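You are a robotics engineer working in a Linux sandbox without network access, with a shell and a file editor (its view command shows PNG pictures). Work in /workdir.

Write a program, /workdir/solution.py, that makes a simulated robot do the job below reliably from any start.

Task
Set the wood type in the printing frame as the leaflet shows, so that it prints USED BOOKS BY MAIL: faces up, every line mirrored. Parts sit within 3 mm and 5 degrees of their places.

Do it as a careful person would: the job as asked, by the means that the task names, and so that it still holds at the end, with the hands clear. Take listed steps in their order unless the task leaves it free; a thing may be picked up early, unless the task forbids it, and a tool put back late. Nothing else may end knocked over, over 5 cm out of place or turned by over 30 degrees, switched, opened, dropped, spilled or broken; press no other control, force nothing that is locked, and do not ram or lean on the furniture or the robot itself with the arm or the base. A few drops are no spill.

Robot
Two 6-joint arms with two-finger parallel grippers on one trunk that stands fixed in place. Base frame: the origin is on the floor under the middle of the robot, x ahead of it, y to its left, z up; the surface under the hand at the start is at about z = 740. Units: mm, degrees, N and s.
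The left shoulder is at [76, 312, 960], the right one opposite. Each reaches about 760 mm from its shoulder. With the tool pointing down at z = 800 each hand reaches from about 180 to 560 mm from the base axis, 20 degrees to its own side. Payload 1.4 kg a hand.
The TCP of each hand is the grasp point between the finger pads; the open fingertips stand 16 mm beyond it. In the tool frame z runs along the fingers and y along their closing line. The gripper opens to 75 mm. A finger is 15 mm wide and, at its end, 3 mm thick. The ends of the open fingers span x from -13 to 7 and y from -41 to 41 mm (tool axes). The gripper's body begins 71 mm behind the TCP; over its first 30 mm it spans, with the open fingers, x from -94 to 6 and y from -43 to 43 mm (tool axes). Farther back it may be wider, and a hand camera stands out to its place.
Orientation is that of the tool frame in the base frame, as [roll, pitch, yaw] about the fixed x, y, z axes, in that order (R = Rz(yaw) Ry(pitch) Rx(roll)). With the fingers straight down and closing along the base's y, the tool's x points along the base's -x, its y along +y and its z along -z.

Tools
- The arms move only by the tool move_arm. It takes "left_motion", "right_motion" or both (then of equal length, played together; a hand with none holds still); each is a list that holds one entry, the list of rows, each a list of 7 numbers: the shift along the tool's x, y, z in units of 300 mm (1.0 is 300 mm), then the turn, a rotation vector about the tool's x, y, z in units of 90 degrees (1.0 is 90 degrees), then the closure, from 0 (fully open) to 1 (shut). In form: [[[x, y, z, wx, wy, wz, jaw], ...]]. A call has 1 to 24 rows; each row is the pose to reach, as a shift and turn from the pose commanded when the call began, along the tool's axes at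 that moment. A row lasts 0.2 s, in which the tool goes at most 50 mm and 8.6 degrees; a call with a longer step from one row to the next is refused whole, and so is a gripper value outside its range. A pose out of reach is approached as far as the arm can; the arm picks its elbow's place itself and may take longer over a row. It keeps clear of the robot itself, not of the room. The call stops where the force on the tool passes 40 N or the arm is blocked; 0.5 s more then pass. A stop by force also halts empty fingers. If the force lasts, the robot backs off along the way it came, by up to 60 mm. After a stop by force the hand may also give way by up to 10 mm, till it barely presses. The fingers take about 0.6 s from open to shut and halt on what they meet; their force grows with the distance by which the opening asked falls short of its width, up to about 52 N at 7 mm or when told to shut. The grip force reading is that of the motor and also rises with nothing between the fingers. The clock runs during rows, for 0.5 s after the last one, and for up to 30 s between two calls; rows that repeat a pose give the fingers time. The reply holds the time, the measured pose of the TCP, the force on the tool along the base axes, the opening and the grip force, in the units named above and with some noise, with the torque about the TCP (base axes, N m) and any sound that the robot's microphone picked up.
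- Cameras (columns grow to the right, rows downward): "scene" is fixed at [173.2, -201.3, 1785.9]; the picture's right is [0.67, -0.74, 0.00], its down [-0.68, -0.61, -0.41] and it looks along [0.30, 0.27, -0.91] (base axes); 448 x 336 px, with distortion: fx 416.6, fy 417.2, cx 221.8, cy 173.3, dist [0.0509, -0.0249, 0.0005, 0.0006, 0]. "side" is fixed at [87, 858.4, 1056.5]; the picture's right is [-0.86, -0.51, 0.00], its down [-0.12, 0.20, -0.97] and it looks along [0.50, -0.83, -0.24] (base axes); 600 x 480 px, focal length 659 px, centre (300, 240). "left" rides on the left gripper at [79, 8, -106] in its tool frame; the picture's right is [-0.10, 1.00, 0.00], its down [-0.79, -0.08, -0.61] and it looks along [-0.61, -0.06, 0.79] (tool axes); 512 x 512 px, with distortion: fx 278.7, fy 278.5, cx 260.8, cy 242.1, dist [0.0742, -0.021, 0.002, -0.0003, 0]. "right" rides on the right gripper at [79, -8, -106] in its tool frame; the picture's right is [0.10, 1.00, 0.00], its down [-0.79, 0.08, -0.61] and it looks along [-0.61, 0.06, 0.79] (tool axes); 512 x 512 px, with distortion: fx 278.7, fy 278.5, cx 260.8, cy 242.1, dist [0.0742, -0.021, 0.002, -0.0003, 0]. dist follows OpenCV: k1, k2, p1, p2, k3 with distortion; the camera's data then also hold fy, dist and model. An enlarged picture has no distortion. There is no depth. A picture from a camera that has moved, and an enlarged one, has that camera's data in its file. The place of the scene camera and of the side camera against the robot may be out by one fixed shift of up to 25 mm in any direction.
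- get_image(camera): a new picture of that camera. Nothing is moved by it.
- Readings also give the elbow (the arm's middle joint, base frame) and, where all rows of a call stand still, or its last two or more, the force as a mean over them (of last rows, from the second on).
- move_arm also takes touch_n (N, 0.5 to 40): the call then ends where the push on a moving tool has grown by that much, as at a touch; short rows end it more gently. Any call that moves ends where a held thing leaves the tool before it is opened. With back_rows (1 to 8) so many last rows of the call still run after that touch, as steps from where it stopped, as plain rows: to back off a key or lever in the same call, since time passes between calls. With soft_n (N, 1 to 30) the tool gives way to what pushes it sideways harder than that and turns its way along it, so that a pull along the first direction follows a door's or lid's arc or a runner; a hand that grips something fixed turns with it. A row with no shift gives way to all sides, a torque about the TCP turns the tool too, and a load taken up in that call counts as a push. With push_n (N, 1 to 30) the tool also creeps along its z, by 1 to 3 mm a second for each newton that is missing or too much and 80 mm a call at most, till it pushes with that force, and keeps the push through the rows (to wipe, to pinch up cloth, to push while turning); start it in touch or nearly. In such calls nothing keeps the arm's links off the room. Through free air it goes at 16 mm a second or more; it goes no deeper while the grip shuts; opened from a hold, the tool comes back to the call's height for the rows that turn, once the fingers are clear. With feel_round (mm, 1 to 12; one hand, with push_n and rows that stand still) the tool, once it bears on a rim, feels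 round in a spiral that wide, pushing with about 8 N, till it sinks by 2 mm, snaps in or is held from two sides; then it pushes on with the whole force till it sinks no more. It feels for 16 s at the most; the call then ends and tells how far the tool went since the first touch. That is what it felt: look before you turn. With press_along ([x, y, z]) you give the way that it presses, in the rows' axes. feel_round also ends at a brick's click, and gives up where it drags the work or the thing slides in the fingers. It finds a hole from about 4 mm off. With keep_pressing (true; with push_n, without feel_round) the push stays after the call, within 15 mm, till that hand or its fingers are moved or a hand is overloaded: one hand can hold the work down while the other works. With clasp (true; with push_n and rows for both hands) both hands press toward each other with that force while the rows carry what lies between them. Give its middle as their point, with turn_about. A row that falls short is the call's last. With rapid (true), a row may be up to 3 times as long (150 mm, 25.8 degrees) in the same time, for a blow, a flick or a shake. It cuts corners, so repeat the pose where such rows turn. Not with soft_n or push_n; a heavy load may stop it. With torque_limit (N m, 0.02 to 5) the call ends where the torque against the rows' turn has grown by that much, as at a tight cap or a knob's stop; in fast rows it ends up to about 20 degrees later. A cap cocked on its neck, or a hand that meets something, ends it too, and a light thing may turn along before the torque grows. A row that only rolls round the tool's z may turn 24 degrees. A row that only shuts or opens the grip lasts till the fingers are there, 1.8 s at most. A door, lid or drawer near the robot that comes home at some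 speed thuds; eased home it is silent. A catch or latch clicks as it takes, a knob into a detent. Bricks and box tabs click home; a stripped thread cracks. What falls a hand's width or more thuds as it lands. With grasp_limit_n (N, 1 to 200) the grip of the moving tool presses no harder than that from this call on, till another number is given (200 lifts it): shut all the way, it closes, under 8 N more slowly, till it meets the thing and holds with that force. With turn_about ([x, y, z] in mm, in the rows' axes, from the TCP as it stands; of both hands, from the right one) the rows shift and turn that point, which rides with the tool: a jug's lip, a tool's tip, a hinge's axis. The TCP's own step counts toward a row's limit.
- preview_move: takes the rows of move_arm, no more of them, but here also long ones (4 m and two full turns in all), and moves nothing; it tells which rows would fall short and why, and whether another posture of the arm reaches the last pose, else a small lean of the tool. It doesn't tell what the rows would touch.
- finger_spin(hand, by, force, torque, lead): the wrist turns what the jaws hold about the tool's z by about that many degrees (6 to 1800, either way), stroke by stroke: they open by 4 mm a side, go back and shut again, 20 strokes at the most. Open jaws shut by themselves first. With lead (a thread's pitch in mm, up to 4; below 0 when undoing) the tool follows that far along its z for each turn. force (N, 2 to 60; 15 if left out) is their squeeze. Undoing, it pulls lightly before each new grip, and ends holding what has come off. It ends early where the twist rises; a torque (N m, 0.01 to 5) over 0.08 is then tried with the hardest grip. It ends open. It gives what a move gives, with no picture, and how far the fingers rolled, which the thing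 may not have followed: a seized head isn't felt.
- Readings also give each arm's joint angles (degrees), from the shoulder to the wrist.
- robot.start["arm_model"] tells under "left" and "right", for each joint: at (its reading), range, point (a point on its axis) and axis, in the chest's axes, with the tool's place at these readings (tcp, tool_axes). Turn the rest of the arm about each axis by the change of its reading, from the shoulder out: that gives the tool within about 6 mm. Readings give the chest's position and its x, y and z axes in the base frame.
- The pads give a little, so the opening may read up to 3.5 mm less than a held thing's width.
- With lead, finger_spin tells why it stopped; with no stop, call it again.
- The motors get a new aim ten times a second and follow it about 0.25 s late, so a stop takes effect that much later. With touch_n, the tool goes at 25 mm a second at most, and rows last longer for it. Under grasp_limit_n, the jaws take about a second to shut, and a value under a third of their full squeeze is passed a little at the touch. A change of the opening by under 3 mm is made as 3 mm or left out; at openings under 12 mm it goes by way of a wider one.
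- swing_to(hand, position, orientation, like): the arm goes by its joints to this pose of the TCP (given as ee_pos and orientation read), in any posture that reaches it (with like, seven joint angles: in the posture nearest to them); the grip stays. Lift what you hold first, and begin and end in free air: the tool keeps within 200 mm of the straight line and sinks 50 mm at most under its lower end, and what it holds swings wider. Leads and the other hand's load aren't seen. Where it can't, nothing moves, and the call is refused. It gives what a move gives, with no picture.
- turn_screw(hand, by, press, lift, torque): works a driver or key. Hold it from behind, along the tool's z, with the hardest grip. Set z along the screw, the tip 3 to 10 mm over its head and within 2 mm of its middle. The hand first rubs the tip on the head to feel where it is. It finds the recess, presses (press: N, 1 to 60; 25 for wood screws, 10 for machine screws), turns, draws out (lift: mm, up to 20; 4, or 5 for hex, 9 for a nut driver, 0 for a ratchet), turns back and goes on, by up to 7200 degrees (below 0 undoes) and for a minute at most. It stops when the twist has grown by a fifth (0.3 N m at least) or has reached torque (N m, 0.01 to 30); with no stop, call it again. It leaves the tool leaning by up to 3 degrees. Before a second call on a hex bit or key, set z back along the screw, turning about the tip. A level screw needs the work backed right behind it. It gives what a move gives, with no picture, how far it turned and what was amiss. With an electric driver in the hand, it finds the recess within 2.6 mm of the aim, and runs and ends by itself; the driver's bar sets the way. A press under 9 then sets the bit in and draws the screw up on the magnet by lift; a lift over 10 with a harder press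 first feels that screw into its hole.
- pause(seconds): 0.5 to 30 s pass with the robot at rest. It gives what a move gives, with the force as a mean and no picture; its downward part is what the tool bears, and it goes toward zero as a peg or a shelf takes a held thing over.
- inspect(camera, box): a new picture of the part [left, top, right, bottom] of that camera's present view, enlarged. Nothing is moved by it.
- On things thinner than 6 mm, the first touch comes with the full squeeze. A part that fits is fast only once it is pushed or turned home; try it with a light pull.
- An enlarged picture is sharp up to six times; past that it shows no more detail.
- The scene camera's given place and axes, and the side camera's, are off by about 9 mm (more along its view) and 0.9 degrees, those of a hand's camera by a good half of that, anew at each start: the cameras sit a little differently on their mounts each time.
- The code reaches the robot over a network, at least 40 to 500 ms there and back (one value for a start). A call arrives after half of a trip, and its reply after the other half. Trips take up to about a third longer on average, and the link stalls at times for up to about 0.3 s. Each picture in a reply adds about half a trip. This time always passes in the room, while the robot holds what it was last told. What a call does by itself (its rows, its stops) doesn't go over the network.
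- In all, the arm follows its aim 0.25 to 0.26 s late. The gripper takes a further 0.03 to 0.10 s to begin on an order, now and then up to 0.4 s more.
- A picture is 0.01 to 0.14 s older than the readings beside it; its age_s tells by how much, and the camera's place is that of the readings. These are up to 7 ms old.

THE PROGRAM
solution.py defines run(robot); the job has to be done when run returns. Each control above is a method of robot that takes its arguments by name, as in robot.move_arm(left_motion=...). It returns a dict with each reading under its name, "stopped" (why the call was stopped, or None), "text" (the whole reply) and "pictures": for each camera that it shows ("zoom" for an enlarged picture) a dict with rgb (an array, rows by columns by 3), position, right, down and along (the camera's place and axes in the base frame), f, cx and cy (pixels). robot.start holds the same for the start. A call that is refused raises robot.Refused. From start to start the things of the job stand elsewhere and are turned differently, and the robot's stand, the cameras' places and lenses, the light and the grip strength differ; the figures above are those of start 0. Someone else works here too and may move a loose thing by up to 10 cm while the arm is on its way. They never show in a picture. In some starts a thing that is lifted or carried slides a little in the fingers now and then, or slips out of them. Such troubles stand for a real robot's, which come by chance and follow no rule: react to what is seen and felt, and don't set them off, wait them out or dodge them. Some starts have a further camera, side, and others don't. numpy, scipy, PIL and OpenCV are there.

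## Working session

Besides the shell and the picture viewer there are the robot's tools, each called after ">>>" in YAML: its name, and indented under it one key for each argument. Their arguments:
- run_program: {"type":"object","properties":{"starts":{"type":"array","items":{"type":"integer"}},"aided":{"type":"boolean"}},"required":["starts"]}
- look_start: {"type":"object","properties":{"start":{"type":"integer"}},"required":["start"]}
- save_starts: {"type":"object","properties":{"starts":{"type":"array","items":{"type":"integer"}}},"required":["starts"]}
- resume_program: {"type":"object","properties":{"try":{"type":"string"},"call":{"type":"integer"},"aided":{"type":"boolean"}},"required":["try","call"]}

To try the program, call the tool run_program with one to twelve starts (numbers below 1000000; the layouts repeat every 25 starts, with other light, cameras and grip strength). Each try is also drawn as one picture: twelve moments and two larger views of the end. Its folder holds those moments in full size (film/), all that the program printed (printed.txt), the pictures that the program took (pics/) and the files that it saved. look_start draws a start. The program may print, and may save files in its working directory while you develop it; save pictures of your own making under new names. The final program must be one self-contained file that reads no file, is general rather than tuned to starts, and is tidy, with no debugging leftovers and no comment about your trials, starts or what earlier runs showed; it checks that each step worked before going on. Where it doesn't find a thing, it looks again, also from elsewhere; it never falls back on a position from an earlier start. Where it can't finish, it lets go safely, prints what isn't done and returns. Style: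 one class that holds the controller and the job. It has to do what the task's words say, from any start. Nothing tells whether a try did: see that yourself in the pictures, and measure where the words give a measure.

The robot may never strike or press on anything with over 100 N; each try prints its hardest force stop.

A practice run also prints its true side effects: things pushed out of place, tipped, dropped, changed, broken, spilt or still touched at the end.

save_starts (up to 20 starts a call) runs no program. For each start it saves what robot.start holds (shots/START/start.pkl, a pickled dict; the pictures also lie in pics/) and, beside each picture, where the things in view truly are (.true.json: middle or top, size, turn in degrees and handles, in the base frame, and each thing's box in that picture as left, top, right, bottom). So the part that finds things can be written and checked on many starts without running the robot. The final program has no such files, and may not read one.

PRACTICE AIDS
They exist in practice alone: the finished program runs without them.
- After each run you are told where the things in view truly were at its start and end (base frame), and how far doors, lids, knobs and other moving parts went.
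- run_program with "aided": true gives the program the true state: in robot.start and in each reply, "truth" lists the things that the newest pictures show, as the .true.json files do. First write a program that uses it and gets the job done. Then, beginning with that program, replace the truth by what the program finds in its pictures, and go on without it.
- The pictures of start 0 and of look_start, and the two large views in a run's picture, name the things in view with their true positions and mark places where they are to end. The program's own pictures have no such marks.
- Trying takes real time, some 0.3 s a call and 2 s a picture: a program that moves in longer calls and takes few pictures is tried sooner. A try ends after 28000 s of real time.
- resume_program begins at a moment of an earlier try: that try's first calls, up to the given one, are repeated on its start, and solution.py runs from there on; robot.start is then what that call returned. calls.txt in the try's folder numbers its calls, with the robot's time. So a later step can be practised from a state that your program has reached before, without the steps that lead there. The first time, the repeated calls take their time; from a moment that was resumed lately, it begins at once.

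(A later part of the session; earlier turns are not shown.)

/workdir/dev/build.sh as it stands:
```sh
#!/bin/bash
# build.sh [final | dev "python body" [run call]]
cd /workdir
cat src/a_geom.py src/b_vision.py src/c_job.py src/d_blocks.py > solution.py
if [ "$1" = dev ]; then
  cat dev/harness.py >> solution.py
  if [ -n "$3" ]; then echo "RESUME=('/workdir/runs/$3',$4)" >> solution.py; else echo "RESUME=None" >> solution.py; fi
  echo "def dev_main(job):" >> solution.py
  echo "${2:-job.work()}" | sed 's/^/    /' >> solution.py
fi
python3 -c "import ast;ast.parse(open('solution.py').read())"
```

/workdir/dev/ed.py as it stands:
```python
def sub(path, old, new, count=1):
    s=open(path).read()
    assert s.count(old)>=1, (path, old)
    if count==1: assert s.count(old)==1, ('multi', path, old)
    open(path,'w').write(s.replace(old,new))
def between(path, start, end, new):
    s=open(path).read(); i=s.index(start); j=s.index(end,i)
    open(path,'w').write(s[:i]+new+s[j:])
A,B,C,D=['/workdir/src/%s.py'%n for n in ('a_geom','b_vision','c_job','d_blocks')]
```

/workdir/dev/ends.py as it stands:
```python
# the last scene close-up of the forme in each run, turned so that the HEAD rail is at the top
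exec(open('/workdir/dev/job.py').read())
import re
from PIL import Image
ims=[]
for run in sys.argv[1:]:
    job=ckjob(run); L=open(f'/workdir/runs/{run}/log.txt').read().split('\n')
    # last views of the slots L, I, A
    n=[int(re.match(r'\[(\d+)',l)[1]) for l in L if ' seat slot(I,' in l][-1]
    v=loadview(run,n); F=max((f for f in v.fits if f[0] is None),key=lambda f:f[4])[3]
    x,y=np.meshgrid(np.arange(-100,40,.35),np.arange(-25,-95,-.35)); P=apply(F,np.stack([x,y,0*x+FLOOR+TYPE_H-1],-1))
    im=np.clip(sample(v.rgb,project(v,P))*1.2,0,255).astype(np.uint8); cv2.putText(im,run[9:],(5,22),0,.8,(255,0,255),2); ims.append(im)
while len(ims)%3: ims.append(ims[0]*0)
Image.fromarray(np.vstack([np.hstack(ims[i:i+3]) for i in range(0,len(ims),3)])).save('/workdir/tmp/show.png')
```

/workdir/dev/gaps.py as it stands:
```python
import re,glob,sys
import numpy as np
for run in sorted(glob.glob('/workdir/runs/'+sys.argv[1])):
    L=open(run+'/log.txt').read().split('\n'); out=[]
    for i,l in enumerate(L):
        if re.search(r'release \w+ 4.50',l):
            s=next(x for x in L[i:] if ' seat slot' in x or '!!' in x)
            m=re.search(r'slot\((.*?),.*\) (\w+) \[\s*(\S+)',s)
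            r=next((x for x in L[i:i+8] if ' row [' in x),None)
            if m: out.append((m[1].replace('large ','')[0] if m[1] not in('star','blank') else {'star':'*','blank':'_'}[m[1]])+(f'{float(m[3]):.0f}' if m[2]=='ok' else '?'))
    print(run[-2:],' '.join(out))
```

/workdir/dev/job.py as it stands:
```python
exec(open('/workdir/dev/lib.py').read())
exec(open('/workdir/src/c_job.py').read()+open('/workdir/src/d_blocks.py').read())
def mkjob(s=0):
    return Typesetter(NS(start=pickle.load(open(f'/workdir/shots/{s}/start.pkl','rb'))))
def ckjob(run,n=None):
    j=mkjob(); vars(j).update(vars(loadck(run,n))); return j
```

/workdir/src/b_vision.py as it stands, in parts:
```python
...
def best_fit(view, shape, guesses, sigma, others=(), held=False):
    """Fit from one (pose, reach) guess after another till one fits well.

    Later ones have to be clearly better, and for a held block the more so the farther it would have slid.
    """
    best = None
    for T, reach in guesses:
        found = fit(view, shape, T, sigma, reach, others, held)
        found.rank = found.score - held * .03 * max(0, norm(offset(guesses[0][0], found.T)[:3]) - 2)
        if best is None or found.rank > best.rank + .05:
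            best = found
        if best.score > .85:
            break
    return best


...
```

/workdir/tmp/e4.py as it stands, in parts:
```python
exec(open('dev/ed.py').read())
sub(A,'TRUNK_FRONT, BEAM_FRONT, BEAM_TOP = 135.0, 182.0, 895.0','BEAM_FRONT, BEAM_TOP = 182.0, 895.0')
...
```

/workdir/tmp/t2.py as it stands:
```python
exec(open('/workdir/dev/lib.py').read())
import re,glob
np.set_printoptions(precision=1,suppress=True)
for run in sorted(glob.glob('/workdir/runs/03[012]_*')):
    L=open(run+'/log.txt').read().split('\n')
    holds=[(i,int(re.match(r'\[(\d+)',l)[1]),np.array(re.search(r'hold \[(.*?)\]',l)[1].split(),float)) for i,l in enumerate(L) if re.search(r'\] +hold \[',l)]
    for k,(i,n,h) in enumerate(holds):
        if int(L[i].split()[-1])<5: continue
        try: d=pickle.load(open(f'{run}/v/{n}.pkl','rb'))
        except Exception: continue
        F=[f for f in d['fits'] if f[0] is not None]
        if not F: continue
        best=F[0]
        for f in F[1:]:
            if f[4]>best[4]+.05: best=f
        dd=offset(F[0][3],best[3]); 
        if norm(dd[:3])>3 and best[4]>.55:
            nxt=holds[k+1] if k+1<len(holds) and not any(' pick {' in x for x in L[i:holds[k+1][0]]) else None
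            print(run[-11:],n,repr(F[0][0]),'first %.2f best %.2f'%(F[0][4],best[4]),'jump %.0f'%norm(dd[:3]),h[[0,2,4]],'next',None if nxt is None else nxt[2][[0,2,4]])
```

```bash
cd /workdir && python3 tmp/t2.py | grep -v "' '" | cut -c1-130 | tail -40
```

```text
030_start52 242 'U' first 0.14 best 0.95 jump 8 [ -1.9 -33.    2.6] next [ -1.6 -33.3   2.6]
030_start52 514 'I' first 0.72 best 0.80 jump 3 [  0.3 -14.6   0.6] next None
030_start53 157 '*' first 0.11 best 0.91 jump 14 [ -0.2 -23.   -0.1] next None
030_start53 607 'I' first 0.63 best 0.88 jump 4 [ 16.7 -11.5  -0.1] next None
030_start59 130 '*' first 0.15 best 0.80 jump 6 [ -0.  -17.5   0.7] next None
030_start60 643 'I' first 0.24 best 0.86 jump 6 [  0.2 -18.2  -0.2] next None
030_start60 687 'A' first 0.07 best 0.83 jump 15 [  0.8 -36.   -0.5] next None
030_start61 702 'B' first 0.82 best 0.88 jump 3 [ -4.2 -26.1  18.6] next None
031_start76 593 'I' first 0.66 best 0.85 jump 4 [ -0.3 -15.9   0. ] next None
031_start77 379 'O' first 0.34 best 0.90 jump 5 [ -3.3 -29.5   1.4] next [ -3.2 -29.2   1.7]
031_start78 328 'S' first 0.07 best 0.63 jump 4 [ -1.4 -21.9   0.3] next None
031_start78 583 'A' first 0.03 best 0.96 jump 11 [  1. -36.  -4.] next None
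031_start80 763 'B' first 0.83 best 0.90 jump 4 [ -1.1 -24.7   9.8] next None
031_start81 706 'B' first 0.29 best 0.98 jump 4 [  1.6 -30.1   0.6] next [  1.3 -30.4   0.7]
031_start83 255 '*' first 0.06 best 0.63 jump 3 [  1.2 -20.8   0.4] next None
031_start83 506 'I' first 0.35 best 0.65 jump 3 [  1.1 -25.1   0.6] next None
031_start85 131 '*' first 0.44 best 0.56 jump 4 [ -0.6 -16.2   0.1] next None
031_start85 325 'S' first 0.54 best 0.60 jump 4 [ -0.2 -16.9   0.1] next None
031_start86 403 'K' first 0.28 best 0.97 jump 4 [  6.4 -24.4  -0.1] next [  6.5 -24.3  -0. ]
031_start86 454 'O' first 0.09 best 0.98 jump 4 [ -0.5 -31.1   9.4] next [ -0.4 -31.    9.6]
031_start86 606 'A' first 0.31 best 0.99 jump 3 [  5.3 -23.8   0.1] next [  5.6 -23.6   0.1]
031_start86 652 'M' first 0.40 best 0.95 jump 3 [  5.1 -24.4   1.2] next [  5.1 -24.1   1.2]
32_start101 308 'S' first 0.54 best 0.74 jump 4 [  0.3 -17.2   0.4] next None
32_start101 458 'L' first 0.75 best 0.93 jump 5 [  0.  -16.7  -0.2] next None
32_start103 905 'O' first 0.03 best 0.89 jump 17 [  9.1 -25.5  -5.3] next None
32_start103 1107 'L' first 0.03 best 0.91 jump 15 [ -1.2 -35.8   0.5] next None
32_start104 382 '*' first 0.25 best 0.75 jump 3 [  0.4 -15.7  -0.3] next None
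32_start106 351 'U' first 0.12 best 0.90 jump 10 [ -1.6 -37.   15.7] next [ -1.3 -37.1  15.8]
32_start106 829 'I' first 0.42 best 0.61 jump 3 [ -0.9 -16.2  -0.4] next None
32_start108 526 'L' first 0.26 best 0.61 jump 3 [  1.  -21.2  -0. ] next None
32_start109 914 'I' first 0.68 best 0.91 jump 4 [ -0.5 -16.6  -0.6] next None
```

>>> resume_program:
  try: "runs/032_start109"
  call: 1088

```text
start 109: the program ran to its end; ended at 2579 s after 179 calls; force stops 0; side effects: none; picture: runs/035_start109/film.png
truly, at the start (base frame, mm): printing frame middle [566.0, 0.0, 749.0], turned -12.0 degrees; star block middle [635.0, 320.0, 756.0], turned -89.0 degrees; letter u block middle [555.0, 320.0, 756.0], turned -91.0 degrees; letter s block middle [475.0, 248.0, 756.0], turned -90.0 degrees; letter e block middle [555.0, 392.0, 756.0], turned -88.0 degrees; letter d block middle [475.0, -260.0, 756.0], turned -89.0 degrees; star block middle [635.0, -188.0, 756.0], turned -89.0 degrees; large letter b block middle [475.0, 392.0, 756.0], turned -87.0 degrees; large letter o block middle [555.0, -188.0, 756.0], turned -94.0 degrees; large letter o block middle [555.0, 248.0, 756.0], turned -95.0 degrees; large letter k block middle [475.0, -332.0, 756.0], turned -86.0 degrees; large letter s block middle [635.0, 392.0, 756.0], turned -89.0 degrees; letter b block middle [475.0, 320.0, 756.0], turned -87.0 degrees; letter y block middle [475.0, -188.0, 756.0], turned -92.0 degrees; blank block middle [574.0, -255.0, 754.0], turned 9.0 degrees; letter m block middle [635.0, 248.0, 756.0], turned -93.0 degrees
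truly, at the end (base frame, mm): printing frame middle [558.0, -4.0, 749.0], turned -13.0 degrees; star block middle [506.0, 68.0, 758.0], turned -13.0 degrees; letter u block middle [605.0, 45.0, 758.0], turned -13.0 degrees; letter s block middle [580.0, 51.0, 758.0], turned -13.0 degrees; letter e block middle [558.0, 56.0, 758.0], turned -13.0 degrees; letter d block middle [535.0, 61.0, 758.0], turned -13.0 degrees; star block middle [635.0, 38.0, 758.0], turned -13.0 degrees; large letter b block middle [622.0, -19.0, 758.0], turned -14.0 degrees; large letter o block middle [590.0, -11.0, 758.0], turned 167.0 degrees; large letter o block middle [556.0, -3.0, 758.0], turned -13.0 degrees; large letter k block middle [521.0, 4.0, 758.0], turned -13.0 degrees; large letter s block middle [491.0, 11.0, 758.0], turned -13.0 degrees; letter b block middle [611.0, -78.0, 758.0], turned -13.0 degrees; letter y block middle [586.0, -71.0, 758.0], turned -13.0 degrees; blank block middle [566.0, -66.0, 756.0], turned -13.0 degrees; letter m block middle [542.0, -61.0, 758.0], turned -13.0 degrees
The type is set, and the frame stands 9 mm from where it stood.
set 18 real 281 s; calls 1267 ; mishaps 0
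```

```bash
cd /workdir && python3 - <<'E'
exec(open('dev/ed.py').read())
sub(B,'''    Later ones have to be clearly better, and for a held block the more so the farther it would have slid.
    """
    best = None
''','''    Later ones have to be clearly better. One face of a held blank looks like the next, so far slides pay a toll.
    """
    best, toll = None, .03 if held and not shape.glyph else 0
''')
sub(B,'found.score - held * .03 * max','found.score - toll * max')
E
dev/build.sh dev && awk 'length>120' src/*.py; cp -r src tmp/src_036; df -h /workdir | tail -1
```

```text
/dev/vda        252G   21G   61G  25% /
```

>>> run_program:
  starts: [125,126,127,128,129,130,131,132,133,134,135,136]

```text
start 125: the program ran to its end; ended at 1568 s after 803 calls; force stops 0; side effects: none; picture: runs/036_start125/film.png
truly, at the start (base frame, mm): printing frame middle [530.0, 22.0, 749.0], turned 3.0 degrees; star block middle [635.0, 320.0, 756.0], turned -89.0 degrees; letter u block middle [555.0, 320.0, 756.0], turned -91.0 degrees; letter s block middle [475.0, 248.0, 756.0], turned -90.0 degrees; letter e block middle [555.0, 392.0, 756.0], turned -88.0 degrees; letter d block middle [475.0, -260.0, 756.0], turned -89.0 degrees; star block middle [635.0, -188.0, 756.0], turned -89.0 degrees; large letter b block middle [475.0, 392.0, 756.0], turned -87.0 degrees; large letter o block middle [555.0, -188.0, 756.0], turned -94.0 degrees; large letter o block middle [555.0, 248.0, 756.0], turned -95.0 degrees; large letter k block middle [475.0, -332.0, 756.0], turned -86.0 degrees; large letter s block middle [635.0, 392.0, 756.0], turned -89.0 degrees; letter b block middle [475.0, 320.0, 756.0], turned -87.0 degrees; letter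 y block middle [475.0, -188.0, 756.0], turned -92.0 degrees; blank block middle [528.0, -275.0, 754.0], turned 12.0 degrees; letter m block middle [635.0, 248.0, 756.0], turned -93.0 degrees
truly, at the end (base frame, mm): printing frame middle [522.0, 20.0, 749.0], turned 2.0 degrees; star block middle [454.0, 77.0, 758.0], turned -178.0 degrees; letter u block middle [556.0, 80.0, 758.0], turned 2.0 degrees; letter s block middle [530.0, 79.0, 758.0], turned 2.0 degrees; letter e block middle [507.0, 78.0, 758.0], turned 2.0 degrees; letter d block middle [483.0, 78.0, 758.0], turned 2.0 degrees; star block middle [586.0, 80.0, 758.0], turned -178.0 degrees; large letter b block middle [589.0, 22.0, 758.0], turned 2.0 degrees; large letter o block middle [555.0, 21.0, 758.0], turned -178.0 degrees; large letter o block middle [519.0, 20.0, 758.0], turned -178.0 degrees; large letter k block middle [485.0, 19.0, 758.0], turned 2.0 degrees; large letter s block middle [454.0, 18.0, 758.0], turned 2.0 degrees; letter b block middle [592.0, -37.0, 758.0], turned 2.0 degrees; letter y block middle [567.0, -37.0, 758.0], turned 2.0 degrees; blank block middle [546.0, -37.0, 756.0], turned 2.0 degrees; letter m block middle [522.0, -38.0, 758.0], turned 2.0 degrees
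Taking stock again: the left arm stopped: stopped in row 6 (left hand): the held thing left the tool; the commanded pose is now the measured one.
The type is set, and the frame stands 10 mm from where it stood.
set 18 real 1413 s; calls 803 ; mishaps 3

start 126: the program ran to its end; ended at 1513 s after 790 calls; force stops 0; side effects: none; picture: runs/036_start126/film.png
truly, at the start (base frame, mm): printing frame middle [520.0, 99.0, 749.0], turned 114.0 degrees; star block middle [635.0, 370.0, 756.0], turned -89.0 degrees; letter u block middle [536.0, 348.0, 756.0], turned 88.0 degrees; letter s block middle [475.0, 298.0, 756.0], turned -90.0 degrees; letter e block middle [555.0, 442.0, 756.0], turned -88.0 degrees; letter d block middle [475.0, -210.0, 756.0], turned -89.0 degrees; star block middle [635.0, -138.0, 756.0], turned -89.0 degrees; large letter b block middle [475.0, 442.0, 756.0], turned -87.0 degrees; large letter o block middle [555.0, -138.0, 756.0], turned -94.0 degrees; large letter o block middle [555.0, 298.0, 756.0], turned -95.0 degrees; large letter k block middle [475.0, -282.0, 756.0], turned -86.0 degrees; large letter s block middle [635.0, 442.0, 756.0], turned -89.0 degrees; letter b block middle [475.0, 370.0, 756.0], turned -87.0 degrees; letter y block middle [475.0, -138.0, 756.0], turned -92.0 degrees; blank block middle [555.0, -210.0, 754.0], turned -89.0 degrees; letter m block middle [635.0, 298.0, 756.0], turned -93.0 degrees
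truly, at the end (base frame, mm): printing frame middle [508.0, 97.0, 749.0], turned 114.0 degrees; star block middle [481.0, 13.0, 758.0], turned -66.0 degrees; letter u block middle [439.0, 106.0, 758.0], turned 114.0 degrees; letter s block middle [450.0, 82.0, 758.0], turned 114.0 degrees; letter e block middle [459.0, 61.0, 758.0], turned 114.0 degrees; letter d block middle [469.0, 39.0, 758.0], turned 114.0 degrees; star block middle [427.0, 133.0, 758.0], turned -66.0 degrees; large letter b block middle [481.0, 157.0, 758.0], turned 114.0 degrees; large letter o block middle [494.0, 126.0, 758.0], turned -66.0 degrees; large letter o block middle [509.0, 95.0, 758.0], turned -66.0 degrees; large letter k block middle [523.0, 63.0, 758.0], turned 114.0 degrees; large letter s block middle [535.0, 35.0, 758.0], turned 114.0 degrees; letter b block middle [532.0, 185.0, 758.0], turned 114.0 degrees; letter y block middle [543.0, 161.0, 758.0], turned 114.0 degrees; blank block middle [552.0, 143.0, 756.0], turned -66.0 degrees; letter m block middle [562.0, 120.0, 758.0], turned 114.0 degrees
The type is set, and the frame stands 13 mm from where it stood.
set 18 real 1287 s; calls 790 ; mishaps 0

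start 127: the program ran to its end; ended at 1542 s after 832 calls; force stops 0; side effects: none; picture: runs/036_start127/film.png
truly, at the start (base frame, mm): printing frame middle [501.0, -35.0, 749.0], turned 131.0 degrees; star block middle [635.0, 270.0, 756.0], turned -89.0 degrees; letter u block middle [555.0, 270.0, 756.0], turned -91.0 degrees; letter s block middle [475.0, 198.0, 756.0], turned -90.0 degrees; letter e block middle [555.0, 342.0, 756.0], turned -88.0 degrees; letter d block middle [475.0, -310.0, 756.0], turned -89.0 degrees; star block middle [635.0, -238.0, 756.0], turned -89.0 degrees; large letter b block middle [475.0, 342.0, 756.0], turned -87.0 degrees; large letter o block middle [555.0, -238.0, 756.0], turned -94.0 degrees; large letter o block middle [555.0, 198.0, 756.0], turned -95.0 degrees; large letter k block middle [475.0, -382.0, 756.0], turned -86.0 degrees; large letter s block middle [635.0, 342.0, 756.0], turned -89.0 degrees; letter b block middle [475.0, 270.0, 756.0], turned -87.0 degrees; letter y block middle [475.0, -238.0, 756.0], turned -92.0 degrees; blank block middle [531.0, -327.0, 754.0], turned -54.0 degrees; letter m block middle [635.0, 198.0, 756.0], turned -93.0 degrees
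truly, at the end (base frame, mm): printing frame middle [492.0, -34.0, 749.0], turned 132.0 degrees; star block middle [404.0, -23.0, 758.0], turned -48.0 degrees; letter u block middle [423.0, -46.0, 758.0], turned 132.0 degrees; letter s block middle [441.0, -65.0, 758.0], turned 132.0 degrees; letter e block middle [456.0, -82.0, 758.0], turned 132.0 degrees; letter d block middle [472.0, -100.0, 758.0], turned 132.0 degrees; star block middle [491.0, -122.0, 758.0], turned -48.0 degrees; large letter b block middle [448.0, 15.0, 758.0], turned 132.0 degrees; large letter o block middle [494.0, -36.0, 758.0], turned -49.0 degrees; large letter o block middle [470.0, -10.0, 758.0], turned -48.0 degrees; large letter k block middle [517.0, -62.0, 758.0], turned 132.0 degrees; large letter s block middle [537.0, -85.0, 758.0], turned 132.0 degrees; letter b block middle [489.0, 57.0, 758.0], turned 132.0 degrees; letter y block middle [506.0, 38.0, 758.0], turned 132.0 degrees; blank block middle [520.0, 23.0, 756.0], turned -48.0 degrees; letter m block middle [536.0, 4.0, 758.0], turned 132.0 degrees
Taking stock again: the S block is no longer where it lay.
The type is set, and the frame stands 8 mm from where it stood.
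set 18 real 1482 s; calls 832 ; mishaps 3

start 128: the program ran to its end; ended at 1893 s after 821 calls; force stops 0; side effects: none; picture: runs/036_start128/film.png
truly, at the start (base frame, mm): printing frame middle [518.0, 66.0, 749.0], turned 64.0 degrees; star block middle [631.0, 371.0, 756.0], turned -88.0 degrees; letter u block middle [535.0, 397.0, 756.0], turned -8.0 degrees; letter s block middle [472.0, 298.0, 756.0], turned -90.0 degrees; letter e block middle [550.0, 442.0, 756.0], turned -87.0 degrees; letter d block middle [475.0, -210.0, 756.0], turned -88.0 degrees; star block middle [635.0, -138.0, 756.0], turned -89.0 degrees; large letter b block middle [470.0, 441.0, 756.0], turned -86.0 degrees; large letter o block middle [555.0, -138.0, 756.0], turned -94.0 degrees; large letter o block middle [552.0, 298.0, 756.0], turned -94.0 degrees; large letter k block middle [475.0, -282.0, 756.0], turned -86.0 degrees; large letter s block middle [630.0, 443.0, 756.0], turned -88.0 degrees; letter b block middle [471.0, 370.0, 756.0], turned -87.0 degrees; letter y block middle [475.0, -138.0, 756.0], turned -92.0 degrees; blank block middle [526.0, -217.0, 754.0], turned 136.0 degrees; letter m block middle [632.0, 299.0, 756.0], turned -92.0 degrees
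truly, at the end (base frame, mm): printing frame middle [513.0, 63.0, 749.0], turned 61.0 degrees; star block middle [494.0, 149.0, 758.0], turned -119.0 degrees; letter u block middle [479.0, 123.0, 758.0], turned 61.0 degrees; letter s block middle [466.0, 100.0, 758.0], turned 61.0 degrees; letter e block middle [455.0, 80.0, 758.0], turned 61.0 degrees; letter d block middle [443.0, 59.0, 758.0], turned 61.0 degrees; star block middle [429.0, 34.0, 758.0], turned -119.0 degrees; large letter b block middle [546.0, 121.0, 758.0], turned 61.0 degrees; large letter o block middle [529.0, 91.0, 758.0], turned -118.0 degrees; large letter o block middle [511.0, 60.0, 758.0], turned -119.0 degrees; large letter k block middle [495.0, 30.0, 758.0], turned 61.0 degrees; large letter s block middle [479.0, 3.0, 758.0], turned 61.0 degrees; letter b block middle [598.0, 94.0, 758.0], turned 61.0 degrees; letter y block middle [586.0, 72.0, 758.0], turned 61.0 degrees; blank block middle [576.0, 54.0, 756.0], turned 61.0 degrees; letter m block middle [563.0, 33.0, 758.0], turned 61.0 degrees
Taking stock again: the left arm stopped: stopped in row 3 (left hand): the arm was blocked; the commanded pose is now the measured one.
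The type is set, and the frame stands 6 mm from where it stood.
set 18 real 1469 s; calls 821 ; mishaps 2

start 129: the program ran to its end; ended at 1620 s after 913 calls; force stops 0; side effects: none; picture: runs/036_start129/film.png
truly, at the start (base frame, mm): printing frame middle [544.0, -45.0, 749.0], turned 174.0 degrees; star block middle [635.0, 270.0, 756.0], turned -89.0 degrees; letter u block middle [555.0, 270.0, 756.0], turned -91.0 degrees; letter s block middle [475.0, 198.0, 756.0], turned -90.0 degrees; letter e block middle [555.0, 342.0, 756.0], turned -88.0 degrees; letter d block middle [475.0, -310.0, 756.0], turned -89.0 degrees; star block middle [635.0, -238.0, 756.0], turned -89.0 degrees; large letter b block middle [475.0, 342.0, 756.0], turned -87.0 degrees; large letter o block middle [555.0, -238.0, 756.0], turned -94.0 degrees; large letter o block middle [555.0, 198.0, 756.0], turned -95.0 degrees; large letter k block middle [475.0, -382.0, 756.0], turned -86.0 degrees; large letter s block middle [635.0, 342.0, 756.0], turned -89.0 degrees; letter b block middle [475.0, 270.0, 756.0], turned -87.0 degrees; letter y block middle [475.0, -238.0, 756.0], turned -92.0 degrees; blank block middle [526.0, -300.0, 754.0], turned 40.0 degrees; letter m block middle [635.0, 198.0, 756.0], turned -93.0 degrees
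truly, at the end (base frame, mm): printing frame middle [536.0, -44.0, 749.0], turned 176.0 degrees; star block middle [465.0, -97.0, 758.0], turned -4.0 degrees; letter u block middle [495.0, -99.0, 758.0], turned 176.0 degrees; letter s block middle [521.0, -101.0, 758.0], turned 176.0 degrees; letter e block middle [543.0, -103.0, 758.0], turned 176.0 degrees; letter d block middle [567.0, -104.0, 758.0], turned 176.0 degrees; star block middle [597.0, -107.0, 758.0], turned -4.0 degrees; large letter b block middle [469.0, -39.0, 758.0], turned 176.0 degrees; large letter o block middle [503.0, -41.0, 758.0], turned 176.0 degrees; large letter o block middle [539.0, -44.0, 758.0], turned -4.0 degrees; large letter k block middle [573.0, -46.0, 758.0], turned 176.0 degrees; large letter s block middle [604.0, -49.0, 758.0], turned 176.0 degrees; letter b block middle [470.0, 20.0, 758.0], turned 176.0 degrees; letter y block middle [495.0, 18.0, 758.0], turned 176.0 degrees; blank block middle [516.0, 16.0, 756.0], turned -4.0 degrees; letter m block middle [540.0, 15.0, 758.0], turned 176.0 degrees
Taking stock again: the large O block is no longer where it lay.
Taking stock again: the left arm stopped: stopped in row 11 (left hand): the held thing left the tool; the commanded pose is now the measured one.
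The type is set, and the frame stands 6 mm from where it stood.
set 18 real 1427 s; calls 913 ; mishaps 6

start 130: the program ran to its end; ended at 3199 s after 1434 calls; force stops 0; side effects: none; picture: runs/036_start130/film.png
truly, at the start (base frame, mm): printing frame middle [525.0, 8.0, 749.0], turned -152.0 degrees; star block middle [635.0, 270.0, 756.0], turned -89.0 degrees; letter u block middle [530.0, 288.0, 756.0], turned 93.0 degrees; letter s block middle [475.0, 198.0, 756.0], turned -90.0 degrees; letter e block middle [555.0, 342.0, 756.0], turned -88.0 degrees; letter d block middle [468.0, -302.0, 756.0], turned -91.0 degrees; star block middle [632.0, -238.0, 756.0], turned -91.0 degrees; large letter b block middle [475.0, 342.0, 756.0], turned -87.0 degrees; large letter o block middle [552.0, -234.0, 756.0], turned -97.0 degrees; large letter o block middle [555.0, 198.0, 756.0], turned -95.0 degrees; large letter k block middle [465.0, -374.0, 756.0], turned -89.0 degrees; large letter s block middle [635.0, 342.0, 756.0], turned -89.0 degrees; letter b block middle [475.0, 270.0, 756.0], turned -87.0 degrees; letter y block middle [472.0, -231.0, 756.0], turned -94.0 degrees; blank block middle [548.0, -306.0, 754.0], turned -92.0 degrees; letter m block middle [635.0, 198.0, 756.0], turned -93.0 degrees
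truly, at the end (base frame, mm): printing frame middle [512.0, 13.0, 749.0], turned -155.0 degrees; star block middle [475.0, -67.0, 758.0], turned -155.0 degrees; letter u block middle [503.0, -55.0, 758.0], turned -155.0 degrees; letter s block middle [526.0, -44.0, 758.0], turned -155.0 degrees; letter e block middle [547.0, -35.0, 758.0], turned -155.0 degrees; letter d block middle [569.0, -25.0, 758.0], turned -155.0 degrees; star block middle [596.0, -13.0, 758.0], turned -155.0 degrees; large letter b block middle [451.0, -14.0, 758.0], turned -155.0 degrees; large letter o block middle [481.0, 0.0, 758.0], turned -155.0 degrees; large letter o block middle [513.0, 14.0, 758.0], turned -155.0 degrees; large letter k block middle [546.0, 28.0, 758.0], turned -156.0 degrees; large letter s block middle [574.0, 42.0, 758.0], turned -155.0 degrees; letter b block middle [424.0, 37.0, 758.0], turned -155.0 degrees; letter y block middle [447.0, 48.0, 758.0], turned -155.0 degrees; blank block middle [466.0, 56.0, 756.0], turned -155.0 degrees; letter m block middle [488.0, 67.0, 758.0], turned -155.0 degrees
Taking stock again: the right arm stopped: stopped in row 11 (right hand): the held thing left the tool; the commanded pose is now the measured one.
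Taking stock again: the left arm stopped: stopped in row 3 (left hand): the held thing left the tool; the commanded pose is now the measured one.
Taking stock again: the star block is not to be seen.
Taking stock again: the large S block cannot be gripped.
Taking stock again: the large S block cannot be gripped.
Taking stock again: the large S block cannot be gripped.
The type is set, and the frame stands 12 mm from where it stood.
set 18 real 2236 s; calls 1434 ; mishaps 9

start 131: the program ran to its end; ended at 1528 s after 788 calls; force stops 0; side effects: none; picture: runs/036_start131/film.png
truly, at the start (base frame, mm): printing frame middle [515.0, 26.0, 749.0], turned -59.0 degrees; star block middle [635.0, 320.0, 756.0], turned -89.0 degrees; letter u block middle [555.0, 320.0, 756.0], turned -91.0 degrees; letter s block middle [475.0, 248.0, 756.0], turned -90.0 degrees; letter e block middle [555.0, 392.0, 756.0], turned -88.0 degrees; letter d block middle [475.0, -260.0, 756.0], turned -89.0 degrees; star block middle [635.0, -188.0, 756.0], turned -89.0 degrees; large letter b block middle [475.0, 392.0, 756.0], turned -87.0 degrees; large letter o block middle [555.0, -188.0, 756.0], turned -94.0 degrees; large letter o block middle [555.0, 248.0, 756.0], turned -95.0 degrees; large letter k block middle [475.0, -332.0, 756.0], turned -86.0 degrees; large letter s block middle [635.0, 392.0, 756.0], turned -89.0 degrees; letter b block middle [475.0, 320.0, 756.0], turned -87.0 degrees; letter y block middle [475.0, -188.0, 756.0], turned -92.0 degrees; blank block middle [533.0, -268.0, 754.0], turned 103.0 degrees; letter m block middle [635.0, 248.0, 756.0], turned -93.0 degrees
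truly, at the end (base frame, mm): printing frame middle [504.0, 31.0, 749.0], turned -60.0 degrees; star block middle [520.0, 118.0, 758.0], turned -60.0 degrees; letter u block middle [572.0, 30.0, 758.0], turned -59.0 degrees; letter s block middle [559.0, 53.0, 758.0], turned -59.0 degrees; letter e block middle [547.0, 72.0, 758.0], turned -59.0 degrees; letter d block middle [535.0, 93.0, 758.0], turned -59.0 degrees; star block middle [587.0, 4.0, 758.0], turned -60.0 degrees; large letter b block middle [536.0, -26.0, 758.0], turned -60.0 degrees; large letter o block middle [519.0, 3.0, 758.0], turned -60.0 degrees; large letter o block middle [502.0, 33.0, 758.0], turned -60.0 degrees; large letter k block middle [484.0, 63.0, 758.0], turned -60.0 degrees; large letter s block middle [469.0, 89.0, 758.0], turned -60.0 degrees; letter b block middle [488.0, -60.0, 758.0], turned -60.0 degrees; letter y block middle [476.0, -38.0, 758.0], turned -59.0 degrees; blank block middle [465.0, -20.0, 756.0], turned 121.0 degrees; letter m block middle [453.0, 1.0, 758.0], turned -59.0 degrees
The type is set, and the frame stands 12 mm from where it stood.
set 18 real 1326 s; calls 788 ; mishaps 0

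start 132: the program ran to its end; ended at 1818 s after 804 calls; force stops 0; side effects: none; picture: runs/036_start132/film.png
truly, at the start (base frame, mm): printing frame middle [521.0, 1.0, 749.0], turned -75.0 degrees; star block middle [635.0, 270.0, 756.0], turned -89.0 degrees; letter u block middle [543.0, 293.0, 756.0], turned -109.0 degrees; letter s block middle [475.0, 198.0, 756.0], turned -90.0 degrees; letter e block middle [555.0, 342.0, 756.0], turned -88.0 degrees; letter d block middle [468.0, -301.0, 756.0], turned -91.0 degrees; star block middle [631.0, -235.0, 756.0], turned -91.0 degrees; large letter b block middle [475.0, 342.0, 756.0], turned -87.0 degrees; large letter o block middle [551.0, -232.0, 756.0], turned -97.0 degrees; large letter o block middle [555.0, 198.0, 756.0], turned -95.0 degrees; large letter k block middle [466.0, -373.0, 756.0], turned -88.0 degrees; large letter s block middle [635.0, 342.0, 756.0], turned -89.0 degrees; letter b block middle [475.0, 270.0, 756.0], turned -87.0 degrees; letter y block middle [471.0, -229.0, 756.0], turned -94.0 degrees; blank block middle [554.0, -329.0, 754.0], turned 26.0 degrees; letter m block middle [635.0, 198.0, 756.0], turned -93.0 degrees
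truly, at the end (base frame, mm): printing frame middle [517.0, 6.0, 749.0], turned -74.0 degrees; star block middle [555.0, 87.0, 758.0], turned -74.0 degrees; letter u block middle [583.0, -11.0, 758.0], turned -74.0 degrees; letter s block middle [576.0, 14.0, 758.0], turned -74.0 degrees; letter e block middle [569.0, 35.0, 758.0], turned -74.0 degrees; letter d block middle [563.0, 58.0, 758.0], turned -74.0 degrees; star block middle [591.0, -40.0, 758.0], turned -74.0 degrees; large letter b block middle [535.0, -56.0, 758.0], turned -74.0 degrees; large letter o block middle [525.0, -24.0, 758.0], turned -74.0 degrees; large letter o block middle [516.0, 9.0, 758.0], turned -74.0 degrees; large letter k block middle [506.0, 42.0, 758.0], turned -74.0 degrees; large letter s block middle [498.0, 72.0, 758.0], turned -74.0 degrees; letter b block middle [480.0, -77.0, 758.0], turned -74.0 degrees; letter y block middle [473.0, -53.0, 758.0], turned -74.0 degrees; blank block middle [467.0, -33.0, 756.0], turned 106.0 degrees; letter m block middle [461.0, -9.0, 758.0], turned -74.0 degrees
Taking stock again: the right arm stopped: stopped in row 4 (right hand): the held thing left the tool; the commanded pose is now the measured one.
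Taking stock again: the left arm stopped: stopped in row 4 (left hand): the held thing left the tool; the commanded pose is now the measured one.
The type is set, and the frame stands 6 mm from where it stood.
set 18 real 1402 s; calls 804 ; mishaps 6

start 133: the program ran to its end; ended at 2160 s after 996 calls; force stops 0; side effects: none; picture: runs/036_start133/film.png
truly, at the start (base frame, mm): printing frame middle [501.0, -14.0, 749.0], turned 71.0 degrees; star block middle [635.0, 270.0, 756.0], turned -89.0 degrees; letter u block middle [527.0, 252.0, 756.0], turned 84.0 degrees; letter s block middle [475.0, 198.0, 756.0], turned -90.0 degrees; letter e block middle [555.0, 342.0, 756.0], turned -88.0 degrees; letter d block middle [475.0, -310.0, 756.0], turned -89.0 degrees; star block middle [635.0, -238.0, 756.0], turned -89.0 degrees; large letter b block middle [475.0, 342.0, 756.0], turned -87.0 degrees; large letter o block middle [555.0, -238.0, 756.0], turned -94.0 degrees; large letter o block middle [555.0, 198.0, 756.0], turned -95.0 degrees; large letter k block middle [475.0, -382.0, 756.0], turned -86.0 degrees; large letter s block middle [635.0, 342.0, 756.0], turned -89.0 degrees; letter b block middle [475.0, 270.0, 756.0], turned -87.0 degrees; letter y block middle [475.0, -238.0, 756.0], turned -92.0 degrees; blank block middle [574.0, -325.0, 754.0], turned 149.0 degrees; letter m block middle [635.0, 198.0, 756.0], turned -93.0 degrees
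truly, at the end (base frame, mm): printing frame middle [491.0, -18.0, 749.0], turned 71.0 degrees; star block middle [414.0, -62.0, 758.0], turned -108.0 degrees; letter u block middle [447.0, 36.0, 758.0], turned 71.0 degrees; letter s block middle [438.0, 11.0, 758.0], turned 71.0 degrees; letter e block middle [431.0, -11.0, 758.0], turned 72.0 degrees; letter d block middle [423.0, -34.0, 758.0], turned 72.0 degrees; star block middle [456.0, 64.0, 758.0], turned -109.0 degrees; large letter b block middle [511.0, 44.0, 758.0], turned 71.0 degrees; large letter o block middle [489.0, -21.0, 758.0], turned -109.0 degrees; large letter o block middle [501.0, 12.0, 758.0], turned -109.0 degrees; large letter k block middle [478.0, -53.0, 758.0], turned 71.0 degrees; large letter s block middle [469.0, -83.0, 758.0], turned 71.0 degrees; letter b block middle [568.0, 28.0, 758.0], turned 71.0 degrees; letter y block middle [560.0, 4.0, 758.0], turned 71.0 degrees; blank block middle [553.0, -15.0, 756.0], turned 71.0 degrees; letter m block middle [546.0, -38.0, 758.0], turned 71.0 degrees
Taking stock again: the I block is not seen to sit in its slot.
The type is set, and the frame stands 11 mm from where it stood.
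set 18 real 1719 s; calls 996 ; mishaps 2

start 134: the program ran to its end; ended at 1586 s after 784 calls; force stops 0; side effects: none; picture: runs/036_start134/film.png
truly, at the start (base frame, mm): printing frame middle [566.0, 0.0, 749.0], turned -12.0 degrees; star block middle [635.0, 320.0, 756.0], turned -89.0 degrees; letter u block middle [555.0, 320.0, 756.0], turned -91.0 degrees; letter s block middle [475.0, 248.0, 756.0], turned -90.0 degrees; letter e block middle [555.0, 392.0, 756.0], turned -88.0 degrees; letter d block middle [475.0, -260.0, 756.0], turned -89.0 degrees; star block middle [635.0, -188.0, 756.0], turned -89.0 degrees; large letter b block middle [475.0, 392.0, 756.0], turned -87.0 degrees; large letter o block middle [555.0, -188.0, 756.0], turned -94.0 degrees; large letter o block middle [555.0, 248.0, 756.0], turned -95.0 degrees; large letter k block middle [475.0, -332.0, 756.0], turned -86.0 degrees; large letter s block middle [635.0, 392.0, 756.0], turned -89.0 degrees; letter b block middle [475.0, 320.0, 756.0], turned -87.0 degrees; letter y block middle [475.0, -188.0, 756.0], turned -92.0 degrees; blank block middle [574.0, -255.0, 754.0], turned 9.0 degrees; letter m block middle [635.0, 248.0, 756.0], turned -93.0 degrees
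truly, at the end (base frame, mm): printing frame middle [567.0, -7.0, 749.0], turned -14.0 degrees; star block middle [516.0, 66.0, 758.0], turned -14.0 degrees; letter u block middle [615.0, 42.0, 758.0], turned -14.0 degrees; letter s block middle [590.0, 48.0, 758.0], turned -14.0 degrees; letter e block middle [568.0, 53.0, 758.0], turned -14.0 degrees; letter d block middle [545.0, 59.0, 758.0], turned -14.0 degrees; star block middle [645.0, 35.0, 758.0], turned -14.0 degrees; large letter b block middle [632.0, -22.0, 758.0], turned -13.0 degrees; large letter o block middle [599.0, -14.0, 758.0], turned -13.0 degrees; large letter o block middle [565.0, -6.0, 758.0], turned -13.0 degrees; large letter k block middle [532.0, 2.0, 758.0], turned -13.0 degrees; large letter s block middle [502.0, 10.0, 758.0], turned -13.0 degrees; letter b block middle [620.0, -80.0, 758.0], turned -14.0 degrees; letter y block middle [595.0, -74.0, 758.0], turned -14.0 degrees; blank block middle [575.0, -69.0, 756.0], turned -14.0 degrees; letter m block middle [552.0, -63.0, 758.0], turned -14.0 degrees
The type is set, and the frame stands 9 mm from where it stood.
set 18 real 1433 s; calls 784 ; mishaps 0

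start 135: the program ran to its end; ended at 1589 s after 845 calls; force stops 0; side effects: none; picture: runs/036_start135/film.png
truly, at the start (base frame, mm): printing frame middle [525.0, -19.0, 749.0], turned -112.0 degrees; star block middle [635.0, 270.0, 756.0], turned -89.0 degrees; letter u block middle [555.0, 270.0, 756.0], turned -91.0 degrees; letter s block middle [475.0, 198.0, 756.0], turned -90.0 degrees; letter e block middle [555.0, 342.0, 756.0], turned -88.0 degrees; letter d block middle [475.0, -310.0, 756.0], turned -89.0 degrees; star block middle [635.0, -238.0, 756.0], turned -89.0 degrees; large letter b block middle [475.0, 342.0, 756.0], turned -87.0 degrees; large letter o block middle [555.0, -238.0, 756.0], turned -94.0 degrees; large letter o block middle [555.0, 198.0, 756.0], turned -95.0 degrees; large letter k block middle [475.0, -382.0, 756.0], turned -86.0 degrees; large letter s block middle [635.0, 342.0, 756.0], turned -89.0 degrees; letter b block middle [475.0, 270.0, 756.0], turned -87.0 degrees; letter y block middle [475.0, -238.0, 756.0], turned -92.0 degrees; blank block middle [585.0, -291.0, 754.0], turned -134.0 degrees; letter m block middle [635.0, 198.0, 756.0], turned -93.0 degrees
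truly, at the end (base frame, mm): printing frame middle [523.0, -20.0, 749.0], turned -113.0 degrees; star block middle [603.0, 18.0, 758.0], turned -113.0 degrees; letter u block middle [563.0, -77.0, 758.0], turned -113.0 degrees; letter s block middle [573.0, -53.0, 758.0], turned -113.0 degrees; letter e block middle [582.0, -32.0, 758.0], turned -113.0 degrees; letter d block middle [591.0, -10.0, 758.0], turned -113.0 degrees; star block middle [551.0, -105.0, 758.0], turned -113.0 degrees; large letter b block middle [497.0, -82.0, 758.0], turned -113.0 degrees; large letter o block middle [510.0, -51.0, 758.0], turned -113.0 degrees; large letter o block middle [524.0, -19.0, 758.0], turned -113.0 degrees; large letter k block middle [538.0, 14.0, 758.0], turned -113.0 degrees; large letter s block middle [550.0, 42.0, 758.0], turned -113.0 degrees; letter b block middle [441.0, -62.0, 758.0], turned -113.0 degrees; letter y block middle [451.0, -39.0, 758.0], turned -113.0 degrees; blank block middle [459.0, -20.0, 756.0], turned -113.0 degrees; letter m block middle [469.0, 3.0, 758.0], turned -113.0 degrees
Taking stock again: the large K block is no longer where it lay.
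The type is set, and the frame stands 4 mm from where it stood.
set 18 real 1408 s; calls 845 ; mishaps 3

start 136: the program ran to its end; ended at 1534 s after 819 calls; force stops 0; side effects: none; picture: runs/036_start136/film.png
truly, at the start (base frame, mm): printing frame middle [550.0, 23.0, 749.0], turned 31.0 degrees; star block middle [635.0, 320.0, 756.0], turned -89.0 degrees; letter u block middle [555.0, 320.0, 756.0], turned -91.0 degrees; letter s block middle [475.0, 248.0, 756.0], turned -90.0 degrees; letter e block middle [555.0, 392.0, 756.0], turned -88.0 degrees; letter d block middle [459.0, -261.0, 756.0], turned -92.0 degrees; star block middle [623.0, -199.0, 756.0], turned -92.0 degrees; large letter b block middle [475.0, 392.0, 756.0], turned -87.0 degrees; large letter o block middle [544.0, -194.0, 756.0], turned -98.0 degrees; large letter o block middle [555.0, 248.0, 756.0], turned -95.0 degrees; large letter k block middle [455.0, -333.0, 756.0], turned -90.0 degrees; large letter s block middle [635.0, 392.0, 756.0], turned -89.0 degrees; letter b block middle [475.0, 320.0, 756.0], turned -87.0 degrees; letter y block middle [464.0, -189.0, 756.0], turned -95.0 degrees; blank block middle [580.0, -259.0, 754.0], turned 173.0 degrees; letter m block middle [635.0, 248.0, 756.0], turned -93.0 degrees
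truly, at the end (base frame, mm): printing frame middle [540.0, 20.0, 749.0], turned 30.0 degrees; star block middle [452.0, 37.0, 758.0], turned -150.0 degrees; letter u block middle [541.0, 89.0, 758.0], turned 30.0 degrees; letter s block middle [518.0, 76.0, 758.0], turned 30.0 degrees; letter e block middle [499.0, 64.0, 758.0], turned 30.0 degrees; letter d block middle [478.0, 52.0, 758.0], turned 30.0 degrees; star block middle [566.0, 104.0, 758.0], turned -150.0 degrees; large letter b block middle [597.0, 54.0, 758.0], turned 30.0 degrees; large letter o block middle [569.0, 37.0, 758.0], turned -150.0 degrees; large letter o block middle [538.0, 19.0, 758.0], turned -150.0 degrees; large letter k block middle [507.0, 2.0, 758.0], turned 30.0 degrees; large letter s block middle [481.0, -14.0, 758.0], turned 30.0 degrees; letter b block middle [629.0, 4.0, 758.0], turned 30.0 degrees; letter y block middle [607.0, -9.0, 758.0], turned 30.0 degrees; blank block middle [589.0, -19.0, 756.0], turned -150.0 degrees; letter m block middle [568.0, -31.0, 758.0], turned 30.0 degrees
Taking stock again: the D block is no longer where it lay.
The type is set, and the frame stands 9 mm from where it stood.
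set 18 real 1403 s; calls 819 ; mishaps 3
```

```bash
cd /workdir; python3 dev/gaps.py '036_*' | tail -14; python3 dev/ends.py $(cd runs; ls -d 036_*); grep -n -B14 -A6 'blocked' runs/036_start128/log.txt | head -40 | cut -c1-230
```

```text
25 *1 D1 E1 S1 U2 *2 S0 K1 O2 O1 B1 L3 I5 A2 M2 _5 Y2 B2
26 *-0 D0 E1 S0 U1 *1 S3 K1 O1 O1 B1 L2 I4 A2 M2 _3 Y2 B1
27 *3 D0 E1 S1 U2 *1 S2 K2 O4 O1 B1 L1 I2 A2 M2 _4 Y2 B1
28 *-0 D0 E1 S1 U1 *1 S2 K2 O1 O2 B2 L1 I2 A1 M1 _4 Y1 B1
29 *0 D-0 E0 S1 U2 *1 S2 K2 O2 O1 B1 L3 I3 A2 M2 _3 Y1 B2
30 *0 D0 E0 S1 U1 *2 S1 K2 O2 O2 B2 L1 I2 A2 M2 _4 Y1 B2 *-0 D-0 E-0 S-0 U0 *0
31 *1 D2 E2 S2 U2 *2 S2 K1 O1 O1 B2 L1 I6 A2 M2 _6 Y2 B1
32 *0 D1 E0 S1 U1 *1 S2 K1 O1 O1 B2 L1 I5 A2 M1 _3 Y1 B2
33 *0 D1 E1 S2 U1 *2 S2 K2 O2 O1 B1 L2 I? I4 A1 M3 _3 Y2 B2
34 *3 D1 E2 S1 U1 *1 S2 K2 O2 O2 B2 L1 I6 A1 M2 _6 Y1 B0
35 *1 D1 E4 S2 U1 *2 S1 K1 O1 O1 B1 L1 I3 A2 M2 _3 Y1 B2
36 *-1 D1 E1 S1 U1 *1 S2 K2 O2 O2 B2 L2 I2 A2 M2 _4 Y2 B2
1447-[755 1709s]  drive left 1 <[416.1  93.7 780.2] ty64.4 t0.0> miss [-12.7  -0.   -1.8] [-0.1  3.1 -0.1] lead [23.3 -3.7 -1.   0.  -5.6  0.4] F [-9.7, -1.9, -0.1] w 47.1
1448-[756 1711s]  drive left 1 <[417.4  93.8 777.3] ty64.4 t0.0> miss [-13.5  -0.1   0.7] [-0.   3.1 -0.3] lead [35.9 -3.8  0.9  0.1 -8.7  0.5] F [-10.6, -1.5, 4.4] w 47.1
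1449-[757 1712s]  drive left 1 <[417.9  94.  781.1] ty64.4 t0.0> miss [-11.5   0.4  -2.8] [-0.4  2.9 -0.6] lead [ 49.4  -3.8   0.3   0.1 -11.8   0.8] F [-13.0, -2.4, 1.6] w 47.1
1450-[758 1714s]  drive left 1 <[420.4  94.5 777.3] ty64.4 t0.0> miss [-13.2   0.2   0.3] [-0.2  3.1 -0.6] lead [ 60.9  -4.4   3.2   0.4 -14.7   1.5] F [-17.9, -0.9, 7.7] w 47.1
1451-[759 1715s]  drive left 1 <[421.2  94.8 783. ] ty64.4 t0.0> miss [-11.1   0.3  -5.2] [-0.1  2.6 -0.9] lead [ 74.1  -4.7   3.1   0.5 -17.8   2.1] F [-18.4, -1.7, 5.2] w 47.1
1452-[760 1717s]  drive left 1 <[424.1  95.2 781.4] ty64.4 t0.0> miss [-8.7  0.4 -4.1] [ 0.2  1.7 -1.8] lead [ 85.1  -5.1   8.4   0.5 -20.4   3. ] F [-20.2, -1.3, 5.7] w 47.1
1453-[761 1719s]  drive left 1 <[429.4  95.6 781.4] ty64.4 t0.0> miss [-1.   1.3 -4.3] [ 0.4 -0.1 -2.3] lead [ 93.8  -5.5  12.5   0.  -22.1   4.8] F [-19.1, -1.7, 3.3] w 47.1
1454-[762 1720s]  drive left 1 <[442.4  96.6 779.4] ty64.4 t0.0> miss [ 2.1  1.4 -1.8] [ 0.6 -0.5 -1.9] lead [ 94.8  -6.7  16.8  -0.8 -22.    6.9] F [-16.8, -1.0, -0.2] w 47.1
1455-[763 1722s]  drive left 1 <[458.4  97.6 777.3] ty64.4 t0.0> miss [ 1.4  1.  -0.3] [ 0.4 -1.2 -0.6] lead [ 92.8  -8.1  18.6  -1.7 -21.4   8.7] F [-18.6, 0.2, 2.6] w 47.1
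1456-[764 1723s]  drive left 1 <[473.8  98.  778.8] ty64.4 t0.0> miss [-0.8  1.7 -0.2] [0.3 0.1 0. ] lead [ 91.4  -9.   18.9  -2.3 -20.2   9.2] F [-18.7, 0.3, -1.4] w 47.1
1457-[765 1725s]  drive left 1 <[487.   98.7 777.3] ty64.4 t0.0> miss [-0.8  0.9  1.1] [0.8 0.4 0.1] lead [ 92.2 -10.8  19.2  -2.7 -20.4   9.1] F [-18.4, 1.2, 3.3] w 47.1
1458-[766 1727s]  drive left 1 <[500.1  98.4 780.8] ty64.4 t0.0> miss [-1.6  0.7 -1.5] [0.6 0.6 0. ] lead [ 93.  -11.6  18.1  -3.4 -20.8   8.8] F [-18.6, 1.5, 0.8] w 47.1
1459-[767 1728s]  drive left 1 <[512.4  97.6 777.3] ty64.4 t0.0> miss [-0.7  1.3  0.5] [-0.1  0.   0. ] lead [ 94.6 -12.4  19.6  -4.  -21.4   8.7] F [-19.4, 1.9, 2.5] w 47.1
1460-[768 1730s]  drive left 1 <[525.5  96.7 779.6] ty64.4 t0.0> miss [-3.4  1.1 -1.3] [0.4 0.8 0. ] lead [ 95.3 -13.7  19.1  -3.8 -21.4   8.7] F [-19.7, 3.5, 8.0] w 47.1
1461:[769 1732s]      STOP stopped in row 3 (left hand): the arm was blocked; the commanded pose is now the measured one
1462:[769 1732s]   !! drive RuntimeError('the left arm stopped: stopped in row 3 (left hand): the arm was blocked; the commanded pose is now the measured one')
1463-[770 1733s]  drive left 1 <[532.6  95.3 774.3] ty63.0 t0.3> miss [ 1.  -0.8  2.7] [ 0.1 -0.3  0.3] lead [-0.4 -1.4 -1.  -0.1 -0.   0.1] F [0.3, 0.1, 3.4] w 47.1
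1464-[771 1735s]  grip left (57.0,) 57.0 0.0
1465:[771 1735s]  !! draw_frame RuntimeError('the left arm stopped: stopped in row 3 (left hand): the arm was blocked; the commanded pose is now the measured one')
1466-[771 1735s] CK take_stock
1467-[771 1735s] take_stock
1468-[771 1735s]  free_hands
1469-[772 1736s]   grip left (63.0,) 62.9 0.0
1470-[773 1738s]   drive left 1 <[538.   93.6 802.7] ty64.2 t0.9> miss [ 4.1 -0.8 -1.1] [ 0.3 -0.9  1. ] lead [-4.5 -0.6  0.1 -0.4  0.9 -0.9] F [-0.7, 0.1, -1.1] w 62.9
1471-[773 1738s]  find_frame
```

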